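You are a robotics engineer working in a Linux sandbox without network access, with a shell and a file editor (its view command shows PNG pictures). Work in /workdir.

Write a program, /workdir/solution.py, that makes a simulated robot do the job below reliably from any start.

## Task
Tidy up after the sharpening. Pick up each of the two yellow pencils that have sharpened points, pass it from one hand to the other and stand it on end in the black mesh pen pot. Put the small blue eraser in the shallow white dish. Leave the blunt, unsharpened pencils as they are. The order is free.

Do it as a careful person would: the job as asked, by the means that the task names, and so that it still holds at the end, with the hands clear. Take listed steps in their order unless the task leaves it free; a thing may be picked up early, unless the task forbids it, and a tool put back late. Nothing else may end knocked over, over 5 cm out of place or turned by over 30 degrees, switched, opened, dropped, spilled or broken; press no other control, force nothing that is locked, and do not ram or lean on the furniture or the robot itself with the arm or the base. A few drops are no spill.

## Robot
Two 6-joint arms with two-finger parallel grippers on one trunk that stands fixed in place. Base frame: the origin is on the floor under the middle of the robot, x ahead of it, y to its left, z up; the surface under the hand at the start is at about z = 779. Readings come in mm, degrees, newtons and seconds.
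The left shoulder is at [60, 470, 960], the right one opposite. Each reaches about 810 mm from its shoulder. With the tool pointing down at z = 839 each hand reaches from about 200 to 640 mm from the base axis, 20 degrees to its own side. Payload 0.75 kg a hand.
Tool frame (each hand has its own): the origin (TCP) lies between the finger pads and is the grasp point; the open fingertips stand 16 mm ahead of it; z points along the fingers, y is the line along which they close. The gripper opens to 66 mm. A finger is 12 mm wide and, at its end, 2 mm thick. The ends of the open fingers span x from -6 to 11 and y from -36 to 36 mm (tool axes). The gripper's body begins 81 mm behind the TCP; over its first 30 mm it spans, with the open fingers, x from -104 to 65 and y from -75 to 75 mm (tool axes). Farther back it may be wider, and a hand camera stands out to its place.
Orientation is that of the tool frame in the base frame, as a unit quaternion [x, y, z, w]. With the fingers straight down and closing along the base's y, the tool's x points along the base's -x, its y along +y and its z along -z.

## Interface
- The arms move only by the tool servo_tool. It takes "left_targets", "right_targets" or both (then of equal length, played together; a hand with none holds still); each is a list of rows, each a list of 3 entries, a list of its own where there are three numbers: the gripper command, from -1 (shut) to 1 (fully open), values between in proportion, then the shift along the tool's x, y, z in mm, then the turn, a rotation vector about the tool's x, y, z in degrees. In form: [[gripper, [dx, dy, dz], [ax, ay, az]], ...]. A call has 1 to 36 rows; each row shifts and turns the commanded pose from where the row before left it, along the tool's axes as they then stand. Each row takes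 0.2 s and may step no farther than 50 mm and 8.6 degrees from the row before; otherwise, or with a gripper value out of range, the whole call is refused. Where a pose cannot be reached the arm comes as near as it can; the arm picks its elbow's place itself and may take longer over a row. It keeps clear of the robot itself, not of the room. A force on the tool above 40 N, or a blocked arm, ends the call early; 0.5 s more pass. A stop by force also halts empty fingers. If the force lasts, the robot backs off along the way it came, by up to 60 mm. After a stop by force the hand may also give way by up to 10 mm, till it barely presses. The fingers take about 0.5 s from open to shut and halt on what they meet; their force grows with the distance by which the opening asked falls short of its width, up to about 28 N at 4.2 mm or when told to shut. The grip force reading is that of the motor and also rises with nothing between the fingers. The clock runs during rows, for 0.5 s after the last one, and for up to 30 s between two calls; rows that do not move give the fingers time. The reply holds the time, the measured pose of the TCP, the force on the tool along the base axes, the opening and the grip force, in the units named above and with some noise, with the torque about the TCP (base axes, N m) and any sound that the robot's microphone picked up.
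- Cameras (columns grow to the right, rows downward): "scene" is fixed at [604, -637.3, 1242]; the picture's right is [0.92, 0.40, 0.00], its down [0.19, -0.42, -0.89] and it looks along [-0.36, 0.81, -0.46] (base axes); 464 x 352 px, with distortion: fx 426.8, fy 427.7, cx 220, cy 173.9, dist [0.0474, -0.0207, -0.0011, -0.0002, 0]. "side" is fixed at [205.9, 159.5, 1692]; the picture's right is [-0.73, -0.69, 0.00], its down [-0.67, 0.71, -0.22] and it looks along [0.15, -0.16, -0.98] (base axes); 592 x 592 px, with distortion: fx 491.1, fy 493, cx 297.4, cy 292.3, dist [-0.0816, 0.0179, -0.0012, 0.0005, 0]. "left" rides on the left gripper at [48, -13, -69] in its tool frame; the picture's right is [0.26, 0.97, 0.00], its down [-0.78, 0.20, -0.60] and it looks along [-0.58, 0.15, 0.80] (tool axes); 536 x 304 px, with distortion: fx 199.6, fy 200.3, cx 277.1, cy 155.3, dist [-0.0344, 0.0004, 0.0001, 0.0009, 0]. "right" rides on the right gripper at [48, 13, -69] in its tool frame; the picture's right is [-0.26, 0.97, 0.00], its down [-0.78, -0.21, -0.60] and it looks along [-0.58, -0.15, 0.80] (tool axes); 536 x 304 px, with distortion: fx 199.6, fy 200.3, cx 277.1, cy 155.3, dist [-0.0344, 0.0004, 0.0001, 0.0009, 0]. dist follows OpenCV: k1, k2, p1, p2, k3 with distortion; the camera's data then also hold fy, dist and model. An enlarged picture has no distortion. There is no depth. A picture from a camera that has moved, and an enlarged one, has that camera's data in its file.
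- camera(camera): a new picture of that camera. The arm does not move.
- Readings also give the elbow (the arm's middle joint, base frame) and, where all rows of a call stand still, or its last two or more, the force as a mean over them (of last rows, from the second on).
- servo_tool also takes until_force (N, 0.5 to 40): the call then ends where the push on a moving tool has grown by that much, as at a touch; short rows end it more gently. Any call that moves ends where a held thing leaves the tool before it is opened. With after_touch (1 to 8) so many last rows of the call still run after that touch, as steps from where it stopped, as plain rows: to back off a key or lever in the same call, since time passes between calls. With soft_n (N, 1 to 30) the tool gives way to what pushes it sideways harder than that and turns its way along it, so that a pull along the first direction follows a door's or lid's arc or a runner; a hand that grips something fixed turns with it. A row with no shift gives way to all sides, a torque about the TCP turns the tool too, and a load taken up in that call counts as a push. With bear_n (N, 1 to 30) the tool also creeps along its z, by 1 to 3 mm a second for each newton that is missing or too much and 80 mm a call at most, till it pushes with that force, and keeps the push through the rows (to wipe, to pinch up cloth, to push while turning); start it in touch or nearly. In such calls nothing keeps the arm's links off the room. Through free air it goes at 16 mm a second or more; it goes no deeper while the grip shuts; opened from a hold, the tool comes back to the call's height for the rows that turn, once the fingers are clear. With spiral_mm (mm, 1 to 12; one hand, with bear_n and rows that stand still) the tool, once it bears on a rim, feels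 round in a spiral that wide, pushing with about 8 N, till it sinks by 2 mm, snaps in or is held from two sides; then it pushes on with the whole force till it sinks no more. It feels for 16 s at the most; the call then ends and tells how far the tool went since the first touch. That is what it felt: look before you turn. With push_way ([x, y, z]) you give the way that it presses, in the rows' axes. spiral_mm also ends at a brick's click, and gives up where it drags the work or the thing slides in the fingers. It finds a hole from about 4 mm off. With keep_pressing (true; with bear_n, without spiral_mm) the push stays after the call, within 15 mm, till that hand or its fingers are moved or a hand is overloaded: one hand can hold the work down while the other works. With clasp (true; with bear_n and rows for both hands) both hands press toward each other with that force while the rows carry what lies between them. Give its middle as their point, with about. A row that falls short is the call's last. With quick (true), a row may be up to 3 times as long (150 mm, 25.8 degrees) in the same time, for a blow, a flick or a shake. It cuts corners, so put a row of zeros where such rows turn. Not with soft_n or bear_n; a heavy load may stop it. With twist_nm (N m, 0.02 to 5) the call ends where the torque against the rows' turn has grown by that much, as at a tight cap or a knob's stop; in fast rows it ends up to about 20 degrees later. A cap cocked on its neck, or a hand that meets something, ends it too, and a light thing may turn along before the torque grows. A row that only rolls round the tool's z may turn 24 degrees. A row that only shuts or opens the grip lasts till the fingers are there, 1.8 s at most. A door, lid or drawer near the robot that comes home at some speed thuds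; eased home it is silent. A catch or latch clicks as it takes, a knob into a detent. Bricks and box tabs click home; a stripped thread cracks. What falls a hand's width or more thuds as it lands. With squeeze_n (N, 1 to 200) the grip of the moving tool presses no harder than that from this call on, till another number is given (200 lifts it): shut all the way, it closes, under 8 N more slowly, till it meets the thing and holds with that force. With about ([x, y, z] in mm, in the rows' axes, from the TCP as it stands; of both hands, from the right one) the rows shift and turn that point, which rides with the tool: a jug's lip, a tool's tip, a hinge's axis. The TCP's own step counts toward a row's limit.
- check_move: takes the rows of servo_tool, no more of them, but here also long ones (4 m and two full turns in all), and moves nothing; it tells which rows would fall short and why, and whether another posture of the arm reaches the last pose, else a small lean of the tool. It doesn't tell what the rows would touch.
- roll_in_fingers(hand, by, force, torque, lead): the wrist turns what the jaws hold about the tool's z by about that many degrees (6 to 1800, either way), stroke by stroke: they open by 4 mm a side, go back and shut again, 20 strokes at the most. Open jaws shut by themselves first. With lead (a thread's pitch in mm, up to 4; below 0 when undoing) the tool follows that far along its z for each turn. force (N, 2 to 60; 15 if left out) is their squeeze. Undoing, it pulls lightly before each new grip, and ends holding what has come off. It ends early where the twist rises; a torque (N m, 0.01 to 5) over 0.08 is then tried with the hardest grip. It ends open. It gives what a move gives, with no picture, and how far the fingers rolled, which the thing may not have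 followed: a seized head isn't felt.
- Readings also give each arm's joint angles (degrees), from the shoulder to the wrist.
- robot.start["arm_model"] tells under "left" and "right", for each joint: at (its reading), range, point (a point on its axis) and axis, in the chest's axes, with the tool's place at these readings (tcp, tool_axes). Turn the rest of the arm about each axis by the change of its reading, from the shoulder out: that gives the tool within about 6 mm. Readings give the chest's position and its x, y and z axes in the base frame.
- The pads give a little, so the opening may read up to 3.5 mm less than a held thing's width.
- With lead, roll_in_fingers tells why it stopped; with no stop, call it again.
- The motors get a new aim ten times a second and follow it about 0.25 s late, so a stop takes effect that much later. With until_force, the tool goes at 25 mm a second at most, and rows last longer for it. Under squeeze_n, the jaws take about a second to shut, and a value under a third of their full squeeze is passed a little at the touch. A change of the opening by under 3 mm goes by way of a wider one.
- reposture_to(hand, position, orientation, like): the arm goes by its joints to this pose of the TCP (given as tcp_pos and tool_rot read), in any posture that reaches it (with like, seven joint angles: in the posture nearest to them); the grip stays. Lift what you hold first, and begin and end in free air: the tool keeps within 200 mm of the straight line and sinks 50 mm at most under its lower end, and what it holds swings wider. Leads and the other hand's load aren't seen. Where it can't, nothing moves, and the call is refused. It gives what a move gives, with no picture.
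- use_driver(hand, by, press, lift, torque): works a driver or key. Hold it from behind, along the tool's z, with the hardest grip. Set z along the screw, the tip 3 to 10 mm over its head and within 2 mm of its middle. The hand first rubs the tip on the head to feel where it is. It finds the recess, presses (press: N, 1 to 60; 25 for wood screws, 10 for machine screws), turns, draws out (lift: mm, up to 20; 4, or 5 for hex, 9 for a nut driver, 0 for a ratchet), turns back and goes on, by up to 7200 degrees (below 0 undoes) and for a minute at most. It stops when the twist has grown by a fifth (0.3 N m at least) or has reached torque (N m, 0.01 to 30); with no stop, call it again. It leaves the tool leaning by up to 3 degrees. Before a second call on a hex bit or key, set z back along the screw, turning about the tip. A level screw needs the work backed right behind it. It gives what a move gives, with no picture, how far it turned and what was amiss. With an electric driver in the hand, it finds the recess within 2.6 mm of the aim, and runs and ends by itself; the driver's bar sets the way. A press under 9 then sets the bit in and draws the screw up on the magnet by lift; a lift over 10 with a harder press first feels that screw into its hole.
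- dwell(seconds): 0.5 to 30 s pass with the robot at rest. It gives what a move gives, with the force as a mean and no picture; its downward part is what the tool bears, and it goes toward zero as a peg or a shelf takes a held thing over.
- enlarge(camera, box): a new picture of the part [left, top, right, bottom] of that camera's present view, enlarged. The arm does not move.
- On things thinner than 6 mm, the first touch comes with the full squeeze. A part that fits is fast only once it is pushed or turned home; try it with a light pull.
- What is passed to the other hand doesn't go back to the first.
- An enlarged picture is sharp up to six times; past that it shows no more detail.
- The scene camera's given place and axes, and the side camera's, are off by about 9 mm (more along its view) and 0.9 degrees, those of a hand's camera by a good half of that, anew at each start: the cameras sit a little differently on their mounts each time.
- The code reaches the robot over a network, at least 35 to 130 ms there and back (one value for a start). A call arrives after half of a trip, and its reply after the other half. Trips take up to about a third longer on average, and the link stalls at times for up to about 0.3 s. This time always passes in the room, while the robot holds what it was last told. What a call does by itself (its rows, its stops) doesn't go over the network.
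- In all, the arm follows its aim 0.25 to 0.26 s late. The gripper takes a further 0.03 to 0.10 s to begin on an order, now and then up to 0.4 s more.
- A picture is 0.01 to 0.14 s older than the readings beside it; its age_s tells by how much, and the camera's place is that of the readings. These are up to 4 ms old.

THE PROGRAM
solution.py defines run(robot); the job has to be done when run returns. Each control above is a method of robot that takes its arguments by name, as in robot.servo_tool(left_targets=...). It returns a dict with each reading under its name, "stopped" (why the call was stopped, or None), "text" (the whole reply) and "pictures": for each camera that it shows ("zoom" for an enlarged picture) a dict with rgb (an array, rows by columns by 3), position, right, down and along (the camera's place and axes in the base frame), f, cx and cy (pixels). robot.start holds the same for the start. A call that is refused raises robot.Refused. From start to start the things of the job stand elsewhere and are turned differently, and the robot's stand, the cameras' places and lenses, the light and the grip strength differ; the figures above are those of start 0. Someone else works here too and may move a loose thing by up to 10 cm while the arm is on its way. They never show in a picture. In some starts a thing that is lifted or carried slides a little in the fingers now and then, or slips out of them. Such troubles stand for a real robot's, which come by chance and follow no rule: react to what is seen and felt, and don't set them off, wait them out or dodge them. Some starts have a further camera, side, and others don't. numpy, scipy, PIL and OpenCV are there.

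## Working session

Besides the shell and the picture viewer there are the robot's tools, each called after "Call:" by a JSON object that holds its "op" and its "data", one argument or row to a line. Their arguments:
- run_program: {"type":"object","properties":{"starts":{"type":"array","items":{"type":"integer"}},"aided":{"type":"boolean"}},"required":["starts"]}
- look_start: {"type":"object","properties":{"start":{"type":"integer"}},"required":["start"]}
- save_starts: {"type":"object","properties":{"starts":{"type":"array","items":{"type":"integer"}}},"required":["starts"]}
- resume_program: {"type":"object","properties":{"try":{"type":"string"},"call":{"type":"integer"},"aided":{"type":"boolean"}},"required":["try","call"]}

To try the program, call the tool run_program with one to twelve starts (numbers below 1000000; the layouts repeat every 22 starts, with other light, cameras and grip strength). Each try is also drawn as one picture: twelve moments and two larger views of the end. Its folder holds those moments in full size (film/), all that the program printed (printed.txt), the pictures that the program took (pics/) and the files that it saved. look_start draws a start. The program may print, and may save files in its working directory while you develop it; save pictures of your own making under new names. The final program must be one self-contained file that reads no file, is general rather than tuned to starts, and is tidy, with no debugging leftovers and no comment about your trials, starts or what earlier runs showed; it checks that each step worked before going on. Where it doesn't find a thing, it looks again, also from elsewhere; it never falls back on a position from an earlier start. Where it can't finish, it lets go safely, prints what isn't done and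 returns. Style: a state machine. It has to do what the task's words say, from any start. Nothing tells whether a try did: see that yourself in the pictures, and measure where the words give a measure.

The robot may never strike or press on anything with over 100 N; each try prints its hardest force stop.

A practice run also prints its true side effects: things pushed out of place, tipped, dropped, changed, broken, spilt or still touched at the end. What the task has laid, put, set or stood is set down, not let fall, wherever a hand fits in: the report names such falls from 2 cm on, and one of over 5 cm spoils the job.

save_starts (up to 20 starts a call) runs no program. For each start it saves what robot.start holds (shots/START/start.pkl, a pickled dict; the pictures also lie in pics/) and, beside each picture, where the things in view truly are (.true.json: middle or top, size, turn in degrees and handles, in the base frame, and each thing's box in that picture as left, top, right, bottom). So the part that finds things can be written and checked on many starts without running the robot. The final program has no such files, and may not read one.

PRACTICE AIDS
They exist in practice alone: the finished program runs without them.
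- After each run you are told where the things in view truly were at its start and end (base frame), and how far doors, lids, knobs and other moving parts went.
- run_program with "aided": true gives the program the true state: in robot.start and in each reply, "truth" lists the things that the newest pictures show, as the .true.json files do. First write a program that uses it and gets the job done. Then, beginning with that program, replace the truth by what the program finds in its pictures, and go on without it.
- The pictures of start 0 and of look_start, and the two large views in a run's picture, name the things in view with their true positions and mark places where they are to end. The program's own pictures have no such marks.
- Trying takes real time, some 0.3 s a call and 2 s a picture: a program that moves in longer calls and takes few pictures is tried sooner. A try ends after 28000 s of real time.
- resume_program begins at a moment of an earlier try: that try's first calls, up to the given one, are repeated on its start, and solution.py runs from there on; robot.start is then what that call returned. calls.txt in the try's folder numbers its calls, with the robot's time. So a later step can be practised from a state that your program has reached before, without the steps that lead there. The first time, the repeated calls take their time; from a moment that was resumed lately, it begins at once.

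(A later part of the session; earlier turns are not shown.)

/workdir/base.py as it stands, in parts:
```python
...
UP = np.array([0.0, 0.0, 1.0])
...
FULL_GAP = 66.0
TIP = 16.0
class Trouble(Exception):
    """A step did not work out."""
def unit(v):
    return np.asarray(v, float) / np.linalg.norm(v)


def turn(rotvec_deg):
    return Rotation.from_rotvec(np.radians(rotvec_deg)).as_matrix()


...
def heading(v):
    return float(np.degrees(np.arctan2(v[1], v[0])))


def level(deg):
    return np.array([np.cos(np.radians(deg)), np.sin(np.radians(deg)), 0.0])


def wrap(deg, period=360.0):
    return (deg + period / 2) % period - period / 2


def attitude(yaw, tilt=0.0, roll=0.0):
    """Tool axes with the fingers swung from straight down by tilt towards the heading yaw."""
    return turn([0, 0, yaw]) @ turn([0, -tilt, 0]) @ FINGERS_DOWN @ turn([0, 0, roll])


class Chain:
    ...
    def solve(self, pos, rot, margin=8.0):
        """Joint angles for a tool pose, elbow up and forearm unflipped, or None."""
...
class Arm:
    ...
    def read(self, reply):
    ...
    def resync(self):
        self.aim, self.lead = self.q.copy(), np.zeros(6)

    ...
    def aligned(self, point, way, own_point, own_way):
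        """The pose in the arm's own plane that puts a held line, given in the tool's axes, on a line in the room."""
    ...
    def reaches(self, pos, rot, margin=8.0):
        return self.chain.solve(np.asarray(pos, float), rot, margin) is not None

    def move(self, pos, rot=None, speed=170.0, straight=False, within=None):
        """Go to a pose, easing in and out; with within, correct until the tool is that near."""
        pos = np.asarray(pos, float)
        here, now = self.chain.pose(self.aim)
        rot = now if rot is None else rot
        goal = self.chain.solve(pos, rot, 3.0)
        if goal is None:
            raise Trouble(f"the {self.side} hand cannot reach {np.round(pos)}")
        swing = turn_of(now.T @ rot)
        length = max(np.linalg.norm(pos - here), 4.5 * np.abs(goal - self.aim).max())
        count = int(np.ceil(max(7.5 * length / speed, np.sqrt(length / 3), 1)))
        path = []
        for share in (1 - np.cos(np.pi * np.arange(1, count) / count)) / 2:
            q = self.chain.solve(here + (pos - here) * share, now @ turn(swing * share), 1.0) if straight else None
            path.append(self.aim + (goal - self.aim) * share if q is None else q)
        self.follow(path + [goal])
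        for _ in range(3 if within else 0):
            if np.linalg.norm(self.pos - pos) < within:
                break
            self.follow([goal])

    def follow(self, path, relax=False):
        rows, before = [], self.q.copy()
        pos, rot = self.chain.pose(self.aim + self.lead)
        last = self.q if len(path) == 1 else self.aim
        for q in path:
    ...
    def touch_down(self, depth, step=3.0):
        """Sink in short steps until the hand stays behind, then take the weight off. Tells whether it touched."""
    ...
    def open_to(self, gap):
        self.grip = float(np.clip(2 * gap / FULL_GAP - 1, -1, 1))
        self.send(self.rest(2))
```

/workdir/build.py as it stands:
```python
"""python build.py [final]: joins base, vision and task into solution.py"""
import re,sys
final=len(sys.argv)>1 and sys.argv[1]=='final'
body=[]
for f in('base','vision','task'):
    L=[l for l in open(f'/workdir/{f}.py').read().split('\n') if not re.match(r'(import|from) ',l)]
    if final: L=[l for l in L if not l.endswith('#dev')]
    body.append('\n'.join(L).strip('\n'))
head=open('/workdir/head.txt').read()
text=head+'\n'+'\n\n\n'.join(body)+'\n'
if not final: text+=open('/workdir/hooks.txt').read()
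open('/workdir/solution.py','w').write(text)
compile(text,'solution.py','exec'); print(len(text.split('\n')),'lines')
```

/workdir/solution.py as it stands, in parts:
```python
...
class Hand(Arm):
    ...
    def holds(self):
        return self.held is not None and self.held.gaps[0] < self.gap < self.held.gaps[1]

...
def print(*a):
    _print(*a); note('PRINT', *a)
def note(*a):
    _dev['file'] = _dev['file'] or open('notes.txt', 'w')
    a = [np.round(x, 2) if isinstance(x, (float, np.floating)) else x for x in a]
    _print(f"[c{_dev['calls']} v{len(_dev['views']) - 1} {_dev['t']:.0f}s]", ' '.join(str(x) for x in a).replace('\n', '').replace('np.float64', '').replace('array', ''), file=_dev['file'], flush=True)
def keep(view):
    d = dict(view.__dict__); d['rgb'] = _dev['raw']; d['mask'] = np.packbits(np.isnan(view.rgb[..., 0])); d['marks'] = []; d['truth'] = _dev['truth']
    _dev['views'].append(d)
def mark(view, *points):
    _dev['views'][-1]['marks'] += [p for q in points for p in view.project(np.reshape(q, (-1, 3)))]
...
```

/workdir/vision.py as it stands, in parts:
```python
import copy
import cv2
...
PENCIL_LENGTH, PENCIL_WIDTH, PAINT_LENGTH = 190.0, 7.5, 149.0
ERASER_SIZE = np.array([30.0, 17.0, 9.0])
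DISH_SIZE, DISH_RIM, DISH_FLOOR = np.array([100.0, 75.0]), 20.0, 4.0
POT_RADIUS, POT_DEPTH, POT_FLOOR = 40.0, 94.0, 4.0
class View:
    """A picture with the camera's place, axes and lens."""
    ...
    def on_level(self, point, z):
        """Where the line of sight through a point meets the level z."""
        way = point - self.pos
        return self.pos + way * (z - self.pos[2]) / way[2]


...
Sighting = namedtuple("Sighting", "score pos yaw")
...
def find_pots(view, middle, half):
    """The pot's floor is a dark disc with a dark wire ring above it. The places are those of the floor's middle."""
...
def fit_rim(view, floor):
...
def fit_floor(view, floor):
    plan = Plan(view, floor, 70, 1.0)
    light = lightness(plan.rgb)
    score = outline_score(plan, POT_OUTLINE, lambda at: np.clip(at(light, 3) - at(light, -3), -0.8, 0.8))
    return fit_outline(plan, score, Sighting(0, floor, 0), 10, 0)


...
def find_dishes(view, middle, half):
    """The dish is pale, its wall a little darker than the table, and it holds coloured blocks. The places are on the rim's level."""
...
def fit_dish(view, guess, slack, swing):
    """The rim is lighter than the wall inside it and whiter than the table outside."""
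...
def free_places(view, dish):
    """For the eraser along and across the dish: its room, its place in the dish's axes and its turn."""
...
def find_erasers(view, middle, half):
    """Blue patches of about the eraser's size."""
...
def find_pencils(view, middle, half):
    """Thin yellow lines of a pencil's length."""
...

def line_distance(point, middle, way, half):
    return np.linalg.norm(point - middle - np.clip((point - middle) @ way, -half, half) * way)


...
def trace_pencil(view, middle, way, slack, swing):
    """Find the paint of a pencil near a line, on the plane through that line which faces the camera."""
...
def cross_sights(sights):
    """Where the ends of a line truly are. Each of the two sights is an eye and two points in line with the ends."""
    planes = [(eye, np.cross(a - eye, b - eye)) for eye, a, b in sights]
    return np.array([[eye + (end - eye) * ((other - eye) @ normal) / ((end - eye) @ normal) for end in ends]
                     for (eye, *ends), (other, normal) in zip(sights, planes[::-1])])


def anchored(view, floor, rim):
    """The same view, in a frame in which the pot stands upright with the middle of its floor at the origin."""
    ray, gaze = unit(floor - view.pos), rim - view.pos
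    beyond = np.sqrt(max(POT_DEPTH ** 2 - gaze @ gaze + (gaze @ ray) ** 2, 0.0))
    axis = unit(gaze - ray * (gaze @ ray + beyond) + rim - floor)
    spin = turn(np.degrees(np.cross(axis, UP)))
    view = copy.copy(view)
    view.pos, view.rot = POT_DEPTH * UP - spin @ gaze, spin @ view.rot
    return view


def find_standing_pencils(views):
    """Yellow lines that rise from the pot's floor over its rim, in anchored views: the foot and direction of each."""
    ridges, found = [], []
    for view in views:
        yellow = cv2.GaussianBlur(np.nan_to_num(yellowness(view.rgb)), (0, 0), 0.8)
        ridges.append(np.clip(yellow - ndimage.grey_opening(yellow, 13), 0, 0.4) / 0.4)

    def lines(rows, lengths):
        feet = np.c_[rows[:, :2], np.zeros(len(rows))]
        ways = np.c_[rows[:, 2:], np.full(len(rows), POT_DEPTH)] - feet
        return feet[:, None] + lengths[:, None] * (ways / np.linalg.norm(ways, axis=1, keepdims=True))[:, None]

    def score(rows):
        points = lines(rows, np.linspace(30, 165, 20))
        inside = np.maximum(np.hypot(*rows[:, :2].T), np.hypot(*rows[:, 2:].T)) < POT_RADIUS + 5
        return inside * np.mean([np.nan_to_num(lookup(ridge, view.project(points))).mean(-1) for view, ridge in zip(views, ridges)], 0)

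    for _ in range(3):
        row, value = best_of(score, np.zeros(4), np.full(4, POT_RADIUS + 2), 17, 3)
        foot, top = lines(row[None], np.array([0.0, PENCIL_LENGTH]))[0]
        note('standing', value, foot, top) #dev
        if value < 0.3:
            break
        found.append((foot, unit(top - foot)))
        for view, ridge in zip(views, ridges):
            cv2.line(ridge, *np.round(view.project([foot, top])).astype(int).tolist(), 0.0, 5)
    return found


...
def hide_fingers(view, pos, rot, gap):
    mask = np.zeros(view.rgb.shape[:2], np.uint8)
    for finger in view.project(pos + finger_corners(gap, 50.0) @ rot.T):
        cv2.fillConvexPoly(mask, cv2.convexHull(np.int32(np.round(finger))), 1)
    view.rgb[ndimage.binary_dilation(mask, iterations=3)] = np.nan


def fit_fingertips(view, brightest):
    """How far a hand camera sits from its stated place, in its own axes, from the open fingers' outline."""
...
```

View /workdir/v/a.png

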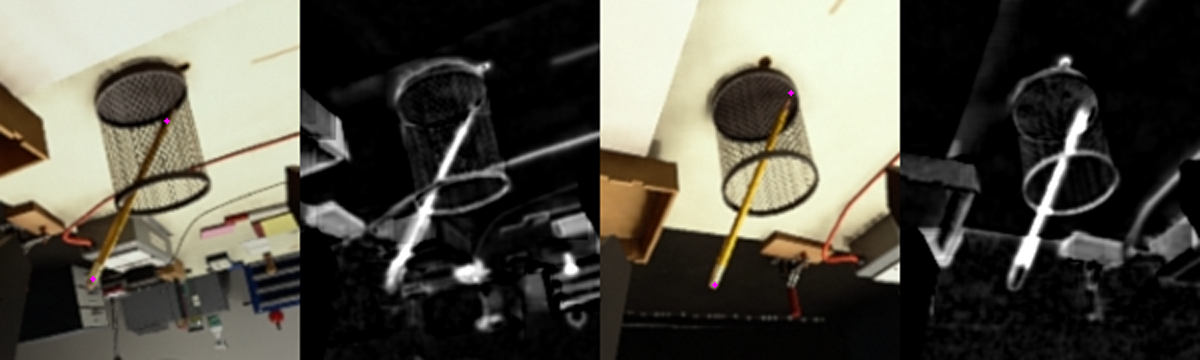

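```bash
cd /workdir && python - <<'E'
s=open('vision.py').read()
a=s.index('    ray, gaze = unit(floor - view.pos)'); b=s.index('def find_standing_pencils')
s=s[:a]+'''    normal, ahead = np.cross(floor - view.pos, rim - view.pos), level(heading(rim - view.pos))
    roll = turn(ahead * np.degrees(np.arctan(normal[2] / (normal @ np.cross(ahead, UP)))))
    view = copy.copy(view)
    view.pos, view.rot = POT_DEPTH * UP + roll @ (view.pos - rim), roll @ view.rot
    return view


'''+s[b:]
s=s.replace("tolist(), 0.0, 5)","tolist(), 0.0, 6)")
s=s.replace('''def line_distance(point, middle, way, half):
    return np.linalg.norm(point - middle - np.clip((point - middle) @ way, -half, half) * way)''','''def line_distance(points, middle, way, half):
    return np.linalg.norm(points - middle - np.clip((points - middle) @ way, -half, half)[..., None] * way, axis=-1)''')
open('vision.py','w').write(s)
s=open('base.py').read()
s=s.replace('''            self.follow([goal])

    def follow''','''            self.follow([goal])
        if np.linalg.norm(self.pos - pos) > 22:
            self.resync()
            raise Trouble(f"the {self.side} hand stayed behind")

    def follow''')
open('base.py','w').write(s)
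E
cat > task.py <<'E'
from enum import Enum, auto
from base import *
from vision import *

# Levels and the part of the bench that is searched, in the base frame.
TABLE, BOARD = 760.0, 785.0
AREA_MIDDLE, AREA_HALF = np.array([450.0, -30.0]), np.array([230.0, 340.0])
SWEEP = np.array([(470, -130), (480, -290), (330, -200), (610, -170), (340, 130), (480, 130), (610, 80), (450, 0), (300, -10), (470, 250)])
HAND_RANGE = 720.0

# Places in the tool's axes.
CAMERA, PAD = np.array([48.0, 0.0, -69.0]), np.array([1.0, 0.0, 12.0])

PENCILS_WANTED = 2
LOW_GRIP, HIGH_GRIP = -45.0, 62.0    # from the pencil's middle up to the giving and to the taking hand
TAKING_TILT, LEAN = 74.0, 13.0       # the pencil is set down leaning away from the hand, so that it settles that way
PENCIL_GAPS, ERASER_GAPS = (1.2, 10.0), (4.5, 33.0)

Held = namedtuple("Held", "name gaps middle way")


def box_points(*spans):
    axes = [np.linspace(low, high, int((high - low) / 25) + 2) for low, high in spans]
    return np.stack(np.meshgrid(*axes), -1).reshape(-1, 3)


BODY = np.vstack([box_points((-35, 35), (-75, 75), (-180, -81)), box_points((-104, 65), (-30, 30), (-130, -81)),
                  box_points((35, 65), (-30, 30), (-81, -60)), box_points((-8, 8), (-45, 45), (-80, -15)),
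                  box_points((-5, 5), (-22, 22), (-15, TIP))])


class NotFound(Trouble):
    """A whole search has come to nothing."""


class Hand(Arm):
    """An arm with its camera and what it holds."""

    def __init__(self, robot, side):
        super().__init__(robot, side)
        self.mount = View(robot.start["pictures"][side])
        self.mount.pos, self.mount.rot = self.rot.T @ (self.mount.pos - self.pos), self.rot.T @ self.mount.rot
        self.brightest = self.mount.rgb.mean(-1) * self.is_open()
        self.shift, self.calibrated = np.zeros(3), False
        self.home = np.array([270.0, np.sign(self.chain.shoulder[1]) * 240, 1050.0])
        self.held = None

    def is_open(self):
        return self.gap > FULL_GAP - 1.5

    def bearing(self, place):
        return heading(place - self.chain.shoulder)

    def range_to(self, place):
        return np.linalg.norm((place - self.chain.shoulder)[:2])

    def look(self):
        """A picture, with the camera's place corrected by where it sees its own fingertips."""
        view = View(self.robot.camera(camera=self.side)["pictures"][self.side])
        if self.is_open() and not self.calibrated:
            self.brightest = np.maximum(self.brightest, view.rgb.mean(-1))
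            shift, contrast = fit_fingertips(self.mount, self.brightest)
            if contrast > 45:
                self.shift, self.calibrated = shift, True
            note('calib', self.side, shift, contrast) #dev
        self.rot = view.rot @ self.mount.rot.T
        self.pos = view.pos - self.rot @ self.mount.pos
        view.pos += view.rot @ self.shift
        hide_fingers(view, self.pos, self.rot, self.gap)
        keep(view) #dev
        return view

    def check_hold(self):
        if self.held and self.gap < self.held.gaps[0]:
            name, self.held = self.held.name, None
            raise Trouble(f"the {name} is not in the {self.side} hand")

    def grasp(self, name, gaps, middle, way):
        self.open_to(0.0)
        note('grasp', self.side, self.gap, self.rot.T @ (middle - self.pos), self.rot.T @ way) #dev
        if not gaps[0] < self.gap < gaps[1]:
            self.open_to(self.gap + 25)
            raise Trouble(f"the {self.side} hand did not get the {name}")
        flat = np.array([1.0, 0.0, 1.0])
        self.held = Held(name, gaps, self.rot.T @ (middle - self.pos) * flat, unit(self.rot.T @ way * flat))

    def release(self, gap):
        self.check_hold()
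        self.held = None
        self.open_to(gap)

    def shift_by(self, step, **options):
        self.move(self.chain.pose(self.aim)[0] + step, **options)

    def outline(self):
        """Points all over the hand and a pencil in it, in the tool's axes."""
        if self.held and self.held.name == "pencil":
            return np.vstack([BODY, self.held.middle + np.linspace(-0.5, 0.5, 20)[:, None] * PENCIL_LENGTH * self.held.way])
        return BODY


class State(Enum):
    SURVEY = auto()
    CHOOSE = auto()
    PICK_PENCIL = auto()
    PASS_PENCIL = auto()
    STAND_PENCIL = auto()
    CHECK_POT = auto()
    PICK_ERASER = auto()
    PLACE_ERASER = auto()
    CHECK_DISH = auto()
    LAY_DOWN = auto()
    RECOVER = auto()
    FINISH = auto()
    END = auto()


class Job:
    """The right hand picks things up and the left hand puts them away. Each state is a method that names the next."""

    def __init__(self, robot):
        self.robot = robot
        self.left, self.right = self.hands = Hand(robot, "left"), Hand(robot, "right")
        self.pot = self.dish = self.eraser = None
        self.pot_lost = self.pot_changed = self.eraser_done = False
        self.dish_places = []
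        self.passed = 0          # pencils that are known to have been passed
        self.untouched = None    # the pencil that lay beside the one that was picked up
        self.lost_at = None      # where a pencil was last held
        self.standing = []       # foot and direction of the pencils in the pot, from the middle of its floor
        self.bare = []           # places where a pencil has been taken away
        self.task, self.tries = "pencil", {"pencil": 10, "eraser": 8, "recovery": 24}

    def run(self):
        state = State.SURVEY
        while state is not State.END:
            note('==', state.name) #dev
            try:
                state = getattr(self, state.name.lower())()
            except (Trouble, self.robot.Refused) as trouble:
                print(f"{state.name}: {trouble}")
                self.tries[self.task] -= 2 * isinstance(trouble, NotFound)
                self.tries["recovery"] -= 1
                state = State.RECOVER if self.tries["recovery"] > 0 else State.END
        if len(self.standing) < PENCILS_WANTED:
            print(f"Not done: {PENCILS_WANTED - len(self.standing)} of the sharpened pencils not seen standing in the pot.")
        if not self.eraser_done:
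            print("Not done: the blue eraser is not seen in the dish.")

    # Moving without touching anything

    def room(self, hand, pos, rot):
        """How far a pose keeps the hand from the pot and the pencils in it."""
        if self.pot is None:
            return np.inf
        points = pos - self.pot + hand.outline() @ rot.T
        rooms = [np.maximum(np.hypot(points[:, 0], points[:, 1]) - POT_RADIUS, points[:, 2] - POT_DEPTH).min()]
        half = PENCIL_LENGTH / 2
        return min(rooms + [line_distance(points, foot + half * way, way, half).min() - 12 for foot, way in self.standing])

    def travel(self, hand, pos, rot, **options):
        """Go to a pose, by way of a greater height where the pot is in the way."""
        here, now = hand.chain.pose(hand.aim)
        routes = []
        for lift in (0, 40, 80, 120, 160):
            top = min(here[2], pos[2]) + lift
            stops = [(np.r_[p[:2], max(p[2], top)], r) for p, r in ((here, now), (pos, rot))]
            ends = [hand.chain.solve(*stop, 3.0) for stop in stops]
            if ends[0] is not None and ends[1] is not None:
                room = min(self.room(hand, *hand.chain.pose(q)) for q in np.linspace(*ends, 14))
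                routes.append((min(room, 22.0) - lift / 50, stops))
        for stop in max(routes, key=lambda route: route[0])[1] if routes else []:
            if min(np.linalg.norm(stop[0] - here), np.linalg.norm(stop[0] - pos)) > 1:
                hand.move(*stop)
        hand.move(pos, rot, **options)
        hand.check_hold()

    def rise(self, hand, height):
        """Straight up, drawing the hand in as far as its reach demands."""
        pos, rot = hand.chain.pose(hand.aim)
        for back in range(0, 200, 15):
            goal = np.r_[pos[:2], height] - back * level(hand.bearing(pos))
            if pos[2] < height and hand.reaches(goal, rot):
                hand.move(goal, rot, straight=True)
                break
        hand.check_hold()

    def withdraw(self, hand):
        """Out of the other hand's way and the cameras' view."""
        with_pencil = hand.held is not None and hand.held.name == "pencil"
        home = hand.home + 90 * with_pencil * UP
        if np.linalg.norm(hand.pos - home) > 25:
            self.rise(hand, TABLE + 290 if with_pencil else BOARD + 110)
            self.travel(hand, home, hand.facing(home, 55 if with_pencil else 25))

    def look_at(self, hand, target, yaws, distance, angle, tilts=(4, 14, 24, 34, 44)):
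        """A picture with the target at a distance, and at an angle from the fingers' direction. None if no pose serves."""
        sight = CAMERA + turn([0, -angle, 0]) @ [0, 0, distance]
        for yaw in yaws:
            for tilt in tilts:
                rot = attitude(yaw, tilt)
                pos = target - rot @ sight
                if hand.reaches(pos, rot) and self.room(hand, pos, rot) > 15:
                    self.travel(hand, pos, rot)
                    return hand.look()
        return None

    # Finding things

    def fixed_views(self):
        names = [name for name in self.robot.start["pictures"] if name not in ("left", "right")]
        return [View(self.robot.camera(camera=name)["pictures"][name]) for name in names]

    def hand_for(self, hands, place):
        """The first of the hands that has a place within its range; any other of them makes way."""
        chosen = next((hand for hand in hands if hand.range_to(place) < HAND_RANGE), min(hands, key=lambda hand: hand.range_to(place)))
        for hand in hands:
            if hand is not chosen and np.linalg.norm((hand.pos - place)[:2]) < 330:
                self.withdraw(hand)
        return chosen

    def leads(self, hands, finder, z, known):
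        """Likely places: the last known one, then what the fixed cameras show, then what a sweep of the hands shows."""
        if known is not None:
            yield known
        for again in (False, True):
            for hand in hands if again else []:
                self.withdraw(hand)
            found = [seen for view in self.fixed_views() for seen in finder(view, np.r_[AREA_MIDDLE, z], AREA_HALF)]
            note('leads', [(round(float(f.score), 2), f.pos[:2].round().tolist()) for f in sorted(found, key=lambda seen: -seen.score)[:4]]) #dev
            yield from sorted(found, key=lambda seen: -seen.score)[:3]
        start = hands[0].home if known is None else known.pos
        for spot in sorted((np.r_[xy, z] for xy in SWEEP), key=lambda spot: np.linalg.norm((spot - start)[:2])):
            hand = self.hand_for(hands, spot)
            view = self.look_at(hand, spot, [hand.bearing(spot)], 340, 15)
            if view:
                yield from sorted(finder(view, spot, (150, 150)), key=lambda seen: -seen.score)[:2]

    def locate(self, name, hands, finder, z, inspect, known=None):
        """Follow the leads until a close look bears one out. Gives the hand that looked and what it saw."""
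        tried = []
        for lead in self.leads(hands, finder, z, known):
            if any(np.linalg.norm(lead.pos[:2] - other) < 25 for other in tried):
                continue
            tried.append(lead.pos[:2])
            for _ in range(3):
                hand = self.hand_for(hands, lead.pos)
                aim, (lead, sure) = lead.pos, inspect(hand, lead)
                note('inspect', name, hand.side, aim, lead, sure) #dev
                if lead is None:
                    break
                if np.linalg.norm((lead.pos - aim)[:2]) < 28:
                    if not sure:
                        break
                    if hand.calibrated:
                        return hand, lead
                    self.calibrate(hand)
        raise NotFound(f"no {name} was found")

    def calibrate(self, hand):
        """Look about until both open fingertips have been seen against something light."""
        for spot in sorted((np.r_[xy, BOARD] for xy in SWEEP), key=hand.range_to)[:6]:
            if not hand.calibrated:
                self.look_at(hand, spot, [hand.bearing(spot)], 290, 26)
        hand.calibrated = True

    def locate_pot(self, hand):
        known = None if self.pot is None else Sighting(1.0, self.pot, 0.0)
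        self.pot = self.locate("pot", [hand], find_pots, TABLE + POT_FLOOR, self.inspect_pot, known)[1].pos
        self.pot_lost = False
        self.withdraw(hand)

    def locate_dish(self):
        self.dish = self.locate("dish", [self.left], find_dishes, TABLE + DISH_RIM, self.inspect_dish, self.dish)[1]

    def inspect_pot(self, hand, lead):
        view = self.look_at(hand, lead.pos, [hand.bearing(lead.pos)], 370, 13, (20, 30, 40, 50))
        found = find_pots(view, lead.pos, (120, 120)) if view else []
        seen = max(found, key=lambda seen: seen.score, default=None)
        return seen, seen and seen.score > 0.45 and fit_rim(view, seen.pos).score > 0.25

    def inspect_dish(self, hand, lead):
        place = np.r_[lead.pos[:2], TABLE + DISH_RIM]
        view = self.look_at(hand, place, [hand.bearing(place)], 280, 13)
        fits = [fit_dish(view, seen, 15, 20) for seen in (find_dishes(view, place, (110, 110))[:2] if view else [])]
        seen = max(fits, key=lambda seen: seen.score, default=None)
        if seen is None or seen.score < 0.3:
            return None, False
        self.dish_places = free_places(view, seen)
        return seen, seen.score > 0.45

    def inspect_eraser(self, hand, lead):
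        view = self.look_at(hand, lead.pos, [hand.bearing(lead.pos)], 230, 14)
        seen = max(find_erasers(view, lead.pos, (130, 130)) if view else [], key=lambda seen: seen.score, default=None)
        return seen, seen and seen.score > 0.4

    def lying_pencils(self, view, middle, half):
        """Pencils within a hand's range that are not in the pot; the clear ones near the pot score best."""
        return [seen._replace(score=min(seen.score, 0.6) - np.linalg.norm(seen.pos - self.pot) / 2000)
                for seen in find_pencils(view, middle, half)
                if min(hand.range_to(seen.pos) for hand in self.hands) < HAND_RANGE
                and line_distance(np.r_[self.pot[:2], seen.pos[2]], seen.pos, level(seen.yaw), 120) > 25]

    def inspect_pencil(self, hand, lead):
        """A pencil counts as sharpened when its paint ends in a cone of bare wood."""
        facing = hand.bearing(lead.pos)
        view = self.look_at(hand, lead.pos, [facing + wrap(lead.yaw - facing, 180), facing], 250, 27)
        found = self.lying_pencils(view, lead.pos, (110, 110)) if view else []
        sharpened = []
        for seen in sorted(found, key=lambda seen: np.linalg.norm(seen.pos - lead.pos))[:4]:
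            trace = trace_pencil(view, seen.pos, level(seen.yaw), 12, 6)
            if trace:
                a, b = (view.on_level(end, lead.pos[2]) for end in trace.ends)
                note('pencil', seen.score, (a + b) / 2, np.linalg.norm(b - a), np.array(trace.beyond)) #dev
                if max(trace.beyond) > 0.125 and abs(np.linalg.norm(b - a) / PAINT_LENGTH - 1) < 0.25:
                    sharpened.append(Sighting(trace.strength, (a + b) / 2, heading(b - a)))
        if self.lost_at is None and len(sharpened) > 1:
            self.untouched = sharpened[1]
        return (sharpened[0], True) if sharpened else (None, False)

    # Picking up and setting down

    def grip_pose(self, hand, choices, tilts):
        """Of the grips (cost, place, yaw), the cheapest that the hand reaches with room to spare: place, yaw, tilt."""
        options = []
        for cost, place, yaw in choices:
            for rank, tilt in enumerate(tilts):
                rot = attitude(yaw, tilt)
                pos = place - rot @ PAD
                if hand.reaches(pos + 55 * UP, rot, 14.0) and hand.reaches(pos - 25 * UP, rot, 14.0):
                    twist = abs(wrap(yaw - hand.bearing(place)))
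                    options.append((cost + 2 * rank + twist / 30 + max(0.0, 25 - self.room(hand, pos, rot)), place, yaw, tilt))
        note('grip pose', min(options, key=lambda option: option[0], default=None)) #dev
        return min(options, key=lambda option: option[0])[1:] if options else None

    def hover(self, hand, place, yaw, tilt, height):
        rot = attitude(yaw, tilt)
        self.travel(hand, place - rot @ PAD + height * UP, rot, within=2.5)

    def straddle(self, hand, grip, gap, refind):
        """Bring the open fingers down on either side of a lying thing, looking on the way. Gives its place and yaw."""
        if grip is None:
            raise Trouble(f"the {hand.side} hand cannot get there")
        place, yaw, tilt = grip
        hand.grip = 2 * gap / FULL_GAP - 1
        for height in (50, 20):
            self.hover(hand, place, yaw, tilt, height)
            place, yaw = refind(hand.look(), place, yaw)
        self.hover(hand, place, yaw, tilt, 20)
        for _ in range(3):
            if not hand.touch_down(60):
                raise Trouble("the fingers met no surface")
            view = hand.look()
            pad = hand.pos + hand.rot @ PAD
            place, yaw = refind(view, np.r_[place[:2], pad[2]], yaw)
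            along, across, _ = (place - pad) @ attitude(yaw)
            note('straddle', pad, np.array([along, across, wrap(yaw - heading(-hand.rot[:, 0]))])) #dev
            if abs(across) < 4 and abs(along) < 5:
                return place, yaw
            hand.shift_by(14 * UP)
            self.hover(hand, place, yaw, tilt, 12)
        raise Trouble("the fingers did not come down round the thing")

    def take_pencil(self, hand, grip, offset):
        """Lift a lying pencil, gripping it so far ahead of its middle."""
        outwards = np.sign(offset)

        def refind(view, place, yaw):
            way = level(yaw)
            trace = trace_pencil(view, place - 20 * outwards * way, way, 25, 10)
            near, far = [view.on_level(end, place[2]) for end in trace.ends] if trace else (place, place)
            behind, ahead = (place - near) @ way, (far - place) @ way
            note('refind', np.array([behind, ahead, (near - place) @ level(yaw + 90)])) #dev
            if min(behind, ahead) < -8 or not 25 < behind + ahead < 200:
                raise Trouble("the pencil is not where it was")
            way = unit(far - near)
            if outwards > 0:
                return far - (PAINT_LENGTH / 2 - offset) * way, heading(way)
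            return near + max((place - near) @ way, 15.0) * way, heading(way)

        place, yaw = self.straddle(hand, grip, 34, refind)
        middle = place - offset * level(yaw)
        hand.grasp("pencil", PENCIL_GAPS, middle, level(yaw))
        if self.lost_at is None or not self.bare:
            self.bare += [middle + along * level(yaw) for along in (-63, -45, -20, 5)]
        self.lost_at = middle
        self.rise(hand, place[2] + 90)

    def take_eraser(self, hand, seen):
        def refind(view, place, yaw):
            found = [seen for seen in find_erasers(view, place, (45, 45)) if seen.score > 0.3]
            seen = min(found, key=lambda seen: np.linalg.norm(seen.pos - place), default=None)
            if seen is None or np.linalg.norm(seen.pos - place) > 35:
                raise Trouble("the eraser is not where it was")
            return seen.pos, yaw + wrap(seen.yaw - yaw, 90)

        grip = self.grip_pose(hand, [(12 * (k % 2), seen.pos, seen.yaw + 90 * k) for k in range(4)], (3, 10, 17, 24, 30, 36))
        endwise = grip is not None and abs(wrap(grip[1] - seen.yaw, 180)) > 45
        place, yaw = self.straddle(hand, grip, 56 if endwise else 44, refind)
        hand.grasp("eraser", ERASER_GAPS, place, level(yaw))
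        self.rise(hand, place[2] + 50)

    def set_down(self, hand, depth):
        if not hand.touch_down(depth):
            hand.check_hold()
            raise Trouble("there is nothing to set it on")
        hand.release(hand.gap + 9)
        self.rise(hand, hand.pos[2] + 55)
        hand.grip = 1.0

    # Watching the pot with the right hand's camera

    def watch_pot(self, side):
        """A picture of the pot from one of two sides; see see_pot."""
        rim = self.pot + POT_DEPTH * UP
        yaws = self.left.bearing(rim) + np.array([[70, 76], [114, 106, 98]][side])
        view = self.look_at(self.right, rim, yaws, 345, 23, (32, 40, 48))
        if view is None:
            raise Trouble("the right hand cannot watch the pot")
        return self.see_pot(view)

    def see_pot(self, view):
        """The view anchored on the pot, and the middle of the pot's floor as the view shows it."""
        seen = max(find_pots(view, self.pot, (130, 130)), key=lambda seen: seen.score, default=None)
        rim = seen and fit_rim(view, seen.pos)
        if seen is None or seen.score < 0.35 or rim.score < 0.22:
            note('pot?', seen, rim) #dev
            self.pot_lost = True
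            raise Trouble("the pot is not in sight")
        floor = rim.pos - POT_DEPTH * UP
        note('pot', seen.score, seen.pos - self.pot, rim.score, floor - self.pot) #dev
        if np.linalg.norm((floor - self.pot)[:2]) > 55:
            self.pot = np.r_[floor[:2], self.pot[2]]
            raise Trouble("the pot has been moved")
        return anchored(view, fit_floor(view, seen.pos).pos, rim.pos), floor

    def measure_held_pencil(self, sides):
        """The foot and direction of the pencil in the left hand, from the middle of the pot's floor, and where that was last seen."""
        left, sights = self.left, []
        for side in sides:
            view, floor = self.watch_pot(side)
            trace = trace_pencil(view, left.pos + left.rot @ left.held.middle - floor, left.rot @ left.held.way, 50, 18)
            if trace is None or np.linalg.norm(trace.ends[1] - trace.ends[0]) < 70:
                left.open_to(0.0)
                left.check_hold()
                raise Trouble("the pencil is not seen over the pot")
            mark(view, trace.ends, [0, 0, 0], POT_DEPTH * UP) #dev
            sights.append([view.pos, *trace.ends])
        ends = cross_sights(sights)
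        way = unit(ends[0, 1] - ends[0, 0])
        note('ends', ends.reshape(-1, 3)) #dev
        return max(ends[:, 0], key=lambda end: end[2]) - way * (PENCIL_LENGTH - PAINT_LENGTH) / 2, way, floor

    def free_line(self):
        """The foot and direction for the next pencil that keep its way down clear of the wall and of other pencils."""
        axes = turn([0, 0, self.left.bearing(self.pot)])
        options = []
        for ahead, aside, splay in itertools.product(range(-20, -3, 4), range(-20, 21, 4), (-5, 0, 5)):
            foot, way = axes @ [ahead, aside, 0.0], axes @ turn([splay, LEAN, 0]) @ UP
            swept = foot + np.arange(0, 170, 6)[:, None, None] * way + np.arange(0, 130, 6)[:, None] * UP
            rooms = [POT_RADIUS - np.hypot(*end[:2]) for end in (foot, foot + way * POT_DEPTH / way[2])]
            rooms += [line_distance(swept, other + 95 * along, along, 95).min() for other, along in self.standing]
            options.append((min(rooms) - abs(splay) / 5, foot, way))
        note('free line', max(options, key=lambda option: option[0])) #dev
        return max(options, key=lambda option: option[0])[1:]

    # The states

    def survey(self):
        if self.dish is None and self.tries["eraser"] > 0:
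            self.task = "eraser"
            self.locate_dish()
        if self.pot is None and self.tries["pencil"] > 0:
            self.task = "pencil"
            self.locate_pot(self.left)
        return State.CHOOSE

    def choose(self):
        left, right = self.hands
        held = left.held or right.held
        if self.pot is None and self.tries["pencil"] > 0:
            return State.SURVEY
        if held:
            self.task = held.name
        elif self.tries["pencil"] > 0 and (self.pot_changed or len(self.standing) < PENCILS_WANTED):
            self.task = "pencil"
        elif self.tries["eraser"] > 0 and not self.eraser_done:
            self.task = "eraser"
        else:
            return State.FINISH
        if self.task == "pencil" and self.pot_changed and not held:
            return State.CHECK_POT
        self.tries[self.task] -= 1
        if not held:
            return State.PICK_PENCIL if self.task == "pencil" else State.PICK_ERASER
        if self.tries[self.task] < 0:
            return State.LAY_DOWN
        if self.task == "eraser":
            return State.PLACE_ERASER if left.held else State.LAY_DOWN
        return State.PASS_PENCIL if right.held else State.STAND_PENCIL if self.passed > len(self.standing) else State.LAY_DOWN

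    def pick_pencil(self):
        """A pencil that has been passed and then lost stays with the left hand, where that can take it by its far end."""
        left, right = self.hands
        left.grip = right.grip = 1.0
        all_passed = self.passed == PENCILS_WANTED
        known = self.untouched or (None if self.lost_at is None else Sighting(1.0, np.r_[self.lost_at[:2], BOARD + 4], 0.0))
        hand, seen = self.locate("sharpened pencil", [left, right] if all_passed else [right, left], self.lying_pencils,
                                 BOARD + PENCIL_WIDTH / 2, self.inspect_pencil, known)
        if self.lost_at is not None:
            fresh = self.untouched and np.linalg.norm(seen.pos - self.untouched.pos) < 25 and abs(wrap(seen.yaw - self.untouched.yaw, 180)) < 9
            if not fresh and (hand is right or not all_passed):
                self.passed = len(self.standing)
            if fresh:
                self.untouched = None
        offset, tilts = (LOW_GRIP, (8, 15, 22, 29, 36)) if hand is right else (HIGH_GRIP, (-16, -8, 0, 8))
        grip = self.grip_pose(hand, [(0, seen.pos + offset * level(yaw), yaw) for yaw in (seen.yaw, seen.yaw + 180)], tilts)
        if grip is None and hand is left:
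            self.passed, offset = len(self.standing), LOW_GRIP
            grip = self.grip_pose(hand, [(0, seen.pos + offset * level(yaw), yaw) for yaw in (seen.yaw, seen.yaw + 180)], (8, 22, 36))
        self.take_pencil(hand, grip, offset)
        return State.PASS_PENCIL if hand is right else State.STAND_PENCIL if self.passed > len(self.standing) else State.LAY_DOWN

    def pass_pencil(self):
        left, right = self.hands
        slant = max(right.held.way[2], 0.0)
        self.lost_at = place = np.array([425.0, min(-55.0, self.pot[1] - 140), BOARD + 165 + 190 * slant])
        self.travel(right, *right.aligned(place, UP, right.held.middle, right.held.way))
        way = right.rot @ right.held.way
        grip = right.pos + right.rot @ right.held.middle + HIGH_GRIP * way

        def trace_top(slack, swing):
            view = left.look()
            trace = trace_pencil(view, grip - 25 * way, way, slack, swing)
            if trace is None or np.linalg.norm(trace.ends[1] - trace.ends[0]) < 20:
                raise Trouble("the left hand does not see the pencil")
            mark(view, trace.ends) #dev
            return np.array([view.pos, *trace.ends])

        left.grip, sights = 1.0, []
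        for aside in (0.0, 32.0):
            pos = grip + left.facing(grip, TAKING_TILT) @ [10.0, aside, -75.0]
            self.travel(left, pos, left.facing(pos, TAKING_TILT))
            sights.append(trace_top(42, 15))
            way = unit(sights[-1][2] - sights[-1][1])
            grip = sights[-1][2] - (PAINT_LENGTH / 2 - HIGH_GRIP) * way
        ends = cross_sights(sights)
        way = unit(ends[0, 1] - ends[0, 0])
        grip = max(ends[:, 1], key=lambda end: end[2]) - (PAINT_LENGTH / 2 - HIGH_GRIP) * way
        note('handover', ends.reshape(-1, 3), way, grip - right.pos) #dev
        if way[2] < 0.85 or np.hypot(*(grip - right.pos)[:2]) > 75 or not 60 < (grip - right.pos)[2] < 170:
            raise Trouble("the pencil does not stand as expected in the right hand")
        own_way = attitude(0, TAKING_TILT).T @ UP
        for back in (30.0, 0.0, 0.0, 0.0):
            left.move(*left.aligned(grip, way, np.array([0.0, 0.0, back]), own_way), within=2.5)
            _, a, b = trace_top(22, 8)
            way = unit(b - a)
            grip = a + (grip - a) @ way * way
            note('taking', left.rot.T @ (grip - left.pos), left.rot.T @ way) #dev
            if not back and abs((grip - left.pos) @ left.rot[:, 1]) < 2.5:
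                break
        right.open_to(0.0)
        right.check_hold()
        left.grasp("pencil", PENCIL_GAPS, grip - HIGH_GRIP * way, way)
        self.passed += 1
        right.held = None
        right.open_to(FULL_GAP)
        right.shift_by(-80 * right.rot[:, 2])
        left.open_to(0.0)
        left.check_hold()
        return State.STAND_PENCIL

    def stand_pencil(self):
        left, right = self.hands
        if self.pot_lost:
            self.withdraw(left)
            self.locate_pot(right)
        place, lean = self.free_line()
        self.pot_changed, self.lost_at, above = True, self.pot, POT_DEPTH + 32.0

        def pose(height):
            return left.aligned(self.pot + place + height * UP, lean, left.held.middle - PENCIL_LENGTH / 2 * left.held.way, left.held.way)

        for attempt in range(4):
            self.travel(left, *pose(above), within=2.5)
            foot, way, floor = self.measure_held_pencil((1, 0) if attempt % 2 else (0, 1))
            middle, own_way = left.held.middle, left.held.way
            grip = left.pos + left.rot @ (middle - middle @ own_way * own_way)
            end = grip - way * (grip[2] - self.pot[2] - foot[2]) / way[2]
            note('foot', foot - place - above * UP, way, lean, np.linalg.norm(grip - end)) #dev
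            if way @ lean < 0.7 or not 105 < np.linalg.norm(grip - end) < 210:
                raise Trouble("the pencil does not hang as expected in the left hand")
            left.held = left.held._replace(middle=left.rot.T @ (end + PENCIL_LENGTH / 2 * way - left.pos), way=left.rot.T @ way)
            self.pot = np.r_[(end - foot)[:2], self.pot[2]]
            if np.linalg.norm((foot - place)[:2]) < 22 and abs(foot[2] - above) < 22 and way @ lean > np.cos(np.radians(8)):
                break
        else:
            raise Trouble("the pencil could not be brought over the pot")
        for height in (POT_DEPTH + 20, POT_DEPTH / 2 + 10, 20):
            left.move(*pose(height), speed=100, within=3.0)
            left.check_hold()
        view, floor_now = self.see_pot(right.look())
        if np.linalg.norm(floor_now - floor) > 25:
            raise Trouble("the pot has shifted")
        trace = trace_pencil(view, place + 20 * UP + PENCIL_LENGTH / 2 * lean, lean, 20, 10)
        if trace: note('inside', trace.ends - place - 20 * UP, line_distance(trace.ends, place + 20 * UP, lean, 300)); mark(view, trace.ends) #dev
        if trace is None:
            raise Trouble("the pencil is not seen in the pot")
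        touched = left.touch_down(38, 2.5)
        note('touched', touched, left.pos - pose(0)[0]) #dev
        left.release(36)
        left.shift_by(-60 * left.rot[:, 2])
        self.rise(left, self.pot[2] + 270)
        return State.CHECK_POT

    def check_pot(self):
        self.withdraw(self.left)
        if self.pot_lost:
            self.locate_pot(self.right)
        self.standing = find_standing_pencils([self.watch_pot(side)[0] for side in (1, 0)])[:self.passed]
        self.pot_changed = False
        return State.CHOOSE

    def pick_eraser(self):
        self.left.grip = self.right.grip = 1.0
        hand, self.eraser = self.locate("blue eraser", self.hands, find_erasers, BOARD + ERASER_SIZE[2] / 2, self.inspect_eraser, self.eraser)
        if self.in_dish(self.eraser.pos):
            return State.CHECK_DISH
        self.take_eraser(hand, self.eraser)
        return State.PLACE_ERASER if hand is self.left else State.LAY_DOWN

    def lay_down(self):
        """Lay what a hand holds on a bare place within the range of both hands. That is how the eraser gets to the left hand."""
        hand, other = self.hands if self.left.held else self.hands[::-1]
        self.withdraw(other)
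        name, places = hand.held.name, self.bare or [np.r_[AREA_MIDDLE, BOARD + 4]]
        if name == "eraser":
            choices = [(0, place, other.bearing(place) + swing) for place in places for swing in (0, -20, 20)]
            place, yaw, _ = self.grip_pose(other, choices, (10, 17, 24, 30, 36)) or (places[0], 0.0, 0.0)
            grip = self.grip_pose(hand, [(0, place, yaw), (0, place, yaw + 180)], (3, 10, 17, 24, 30, 36))
        else:
            flat = np.degrees(np.arctan2(hand.held.way[2], -hand.held.way[0]))
            grip = self.grip_pose(hand, [(abs(yaw) / 10, place, yaw) for place in places for yaw in range(-90, 91, 30)], [flat])
        if grip is None:
            raise Trouble(f"the {hand.side} hand finds no place for the {name}")
        if name == "eraser":
            self.eraser = Sighting(1.0, *grip[:2])
        else:
            self.lost_at = grip[0]
        for height in (55, 18):
            self.hover(hand, *grip, height)
        self.set_down(hand, 60)
        self.withdraw(hand)
        return State.CHOOSE

    def place_eraser(self):
        hand = self.left
        self.locate_dish()
        sunk = (DISH_RIM - DISH_FLOOR - ERASER_SIZE[2] / 2) * UP
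        choices = [(-3 * room, self.dish.pos + turn([0, 0, self.dish.yaw]) @ local - sunk, self.dish.yaw + swing + flip)
                   for room, local, swing in self.dish_places for flip in (0, 180)]
        grip = self.grip_pose(hand, choices, (9, 15, 21, 27))
        if grip is None:
            raise Trouble("the left hand cannot get into the dish")
        dish, (place, yaw, tilt) = self.dish, grip
        local, swing = (place - dish.pos) @ turn([0, 0, dish.yaw]), yaw - dish.yaw
        self.eraser = Sighting(1.0, place, yaw)
        for height in (95, 42, 16):
            self.hover(hand, dish.pos + turn([0, 0, dish.yaw]) @ local, dish.yaw + swing, tilt, height)
            seen = fit_dish(hand.look(), dish, 22, 10)
            note('dish', seen.score, seen.pos - dish.pos, seen.yaw - dish.yaw) #dev
            if seen.score < 0.22 and height > 20:
                raise Trouble("the dish is not where it was")
            dish = seen
        self.set_down(hand, 40)
        return State.CHECK_DISH

    def in_dish(self, place):
        return self.dish is not None and bool(np.all(np.abs((place - self.dish.pos) @ turn([0, 0, self.dish.yaw]))[:2] < DISH_SIZE / 2 - 8))

    def check_dish(self):
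        self.locate_dish()
        found = [seen for seen in find_erasers(self.left.look(), self.dish.pos - 9 * UP, (70, 70)) if seen.score > 0.3]
        note('eraser in dish', [((seen.pos - self.dish.pos) @ turn([0, 0, self.dish.yaw]), seen.score) for seen in found]) #dev
        self.eraser_done = any(self.in_dish(seen.pos) for seen in found)
        if not self.eraser_done:
            raise Trouble("the eraser is not in the dish")
        return State.CHOOSE

    def recover(self):
        """Empty hands open, back off and make way; a hand that still holds something keeps it, lifted clear."""
        for hand in self.hands:
            if hand.held:
                hand.open_to(0.0)
                hand.check_hold()
        if self.left.held:
            self.right.held = None
        for hand in self.hands:
            if not hand.held and np.linalg.norm(hand.pos - hand.home) > 25:
                hand.open_to(max(hand.gap, 30.0))
                pos, rot = hand.chain.pose(hand.aim)
                if hand.reaches(pos - 55 * rot[:, 2], rot):
                    hand.move(pos - 55 * rot[:, 2], straight=True)
                hand.grip = 1.0
                self.withdraw(hand)
        for hand in self.hands:
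            if hand.held:
                self.rise(hand, TABLE + 275 if hand is self.left and hand.held.name == "pencil" else BOARD + 70)
        return State.CHOOSE

    def finish(self):
        for hand in self.hands:
            self.withdraw(hand)
        return State.END


def run(robot):
    Job(robot).run()
E
sed -i 's/^import copy$/import copy\nimport itertools/' head.txt && python build.py && python -m pyflakes solution.py 2>/dev/null | head
```

```text
1334 lines
```

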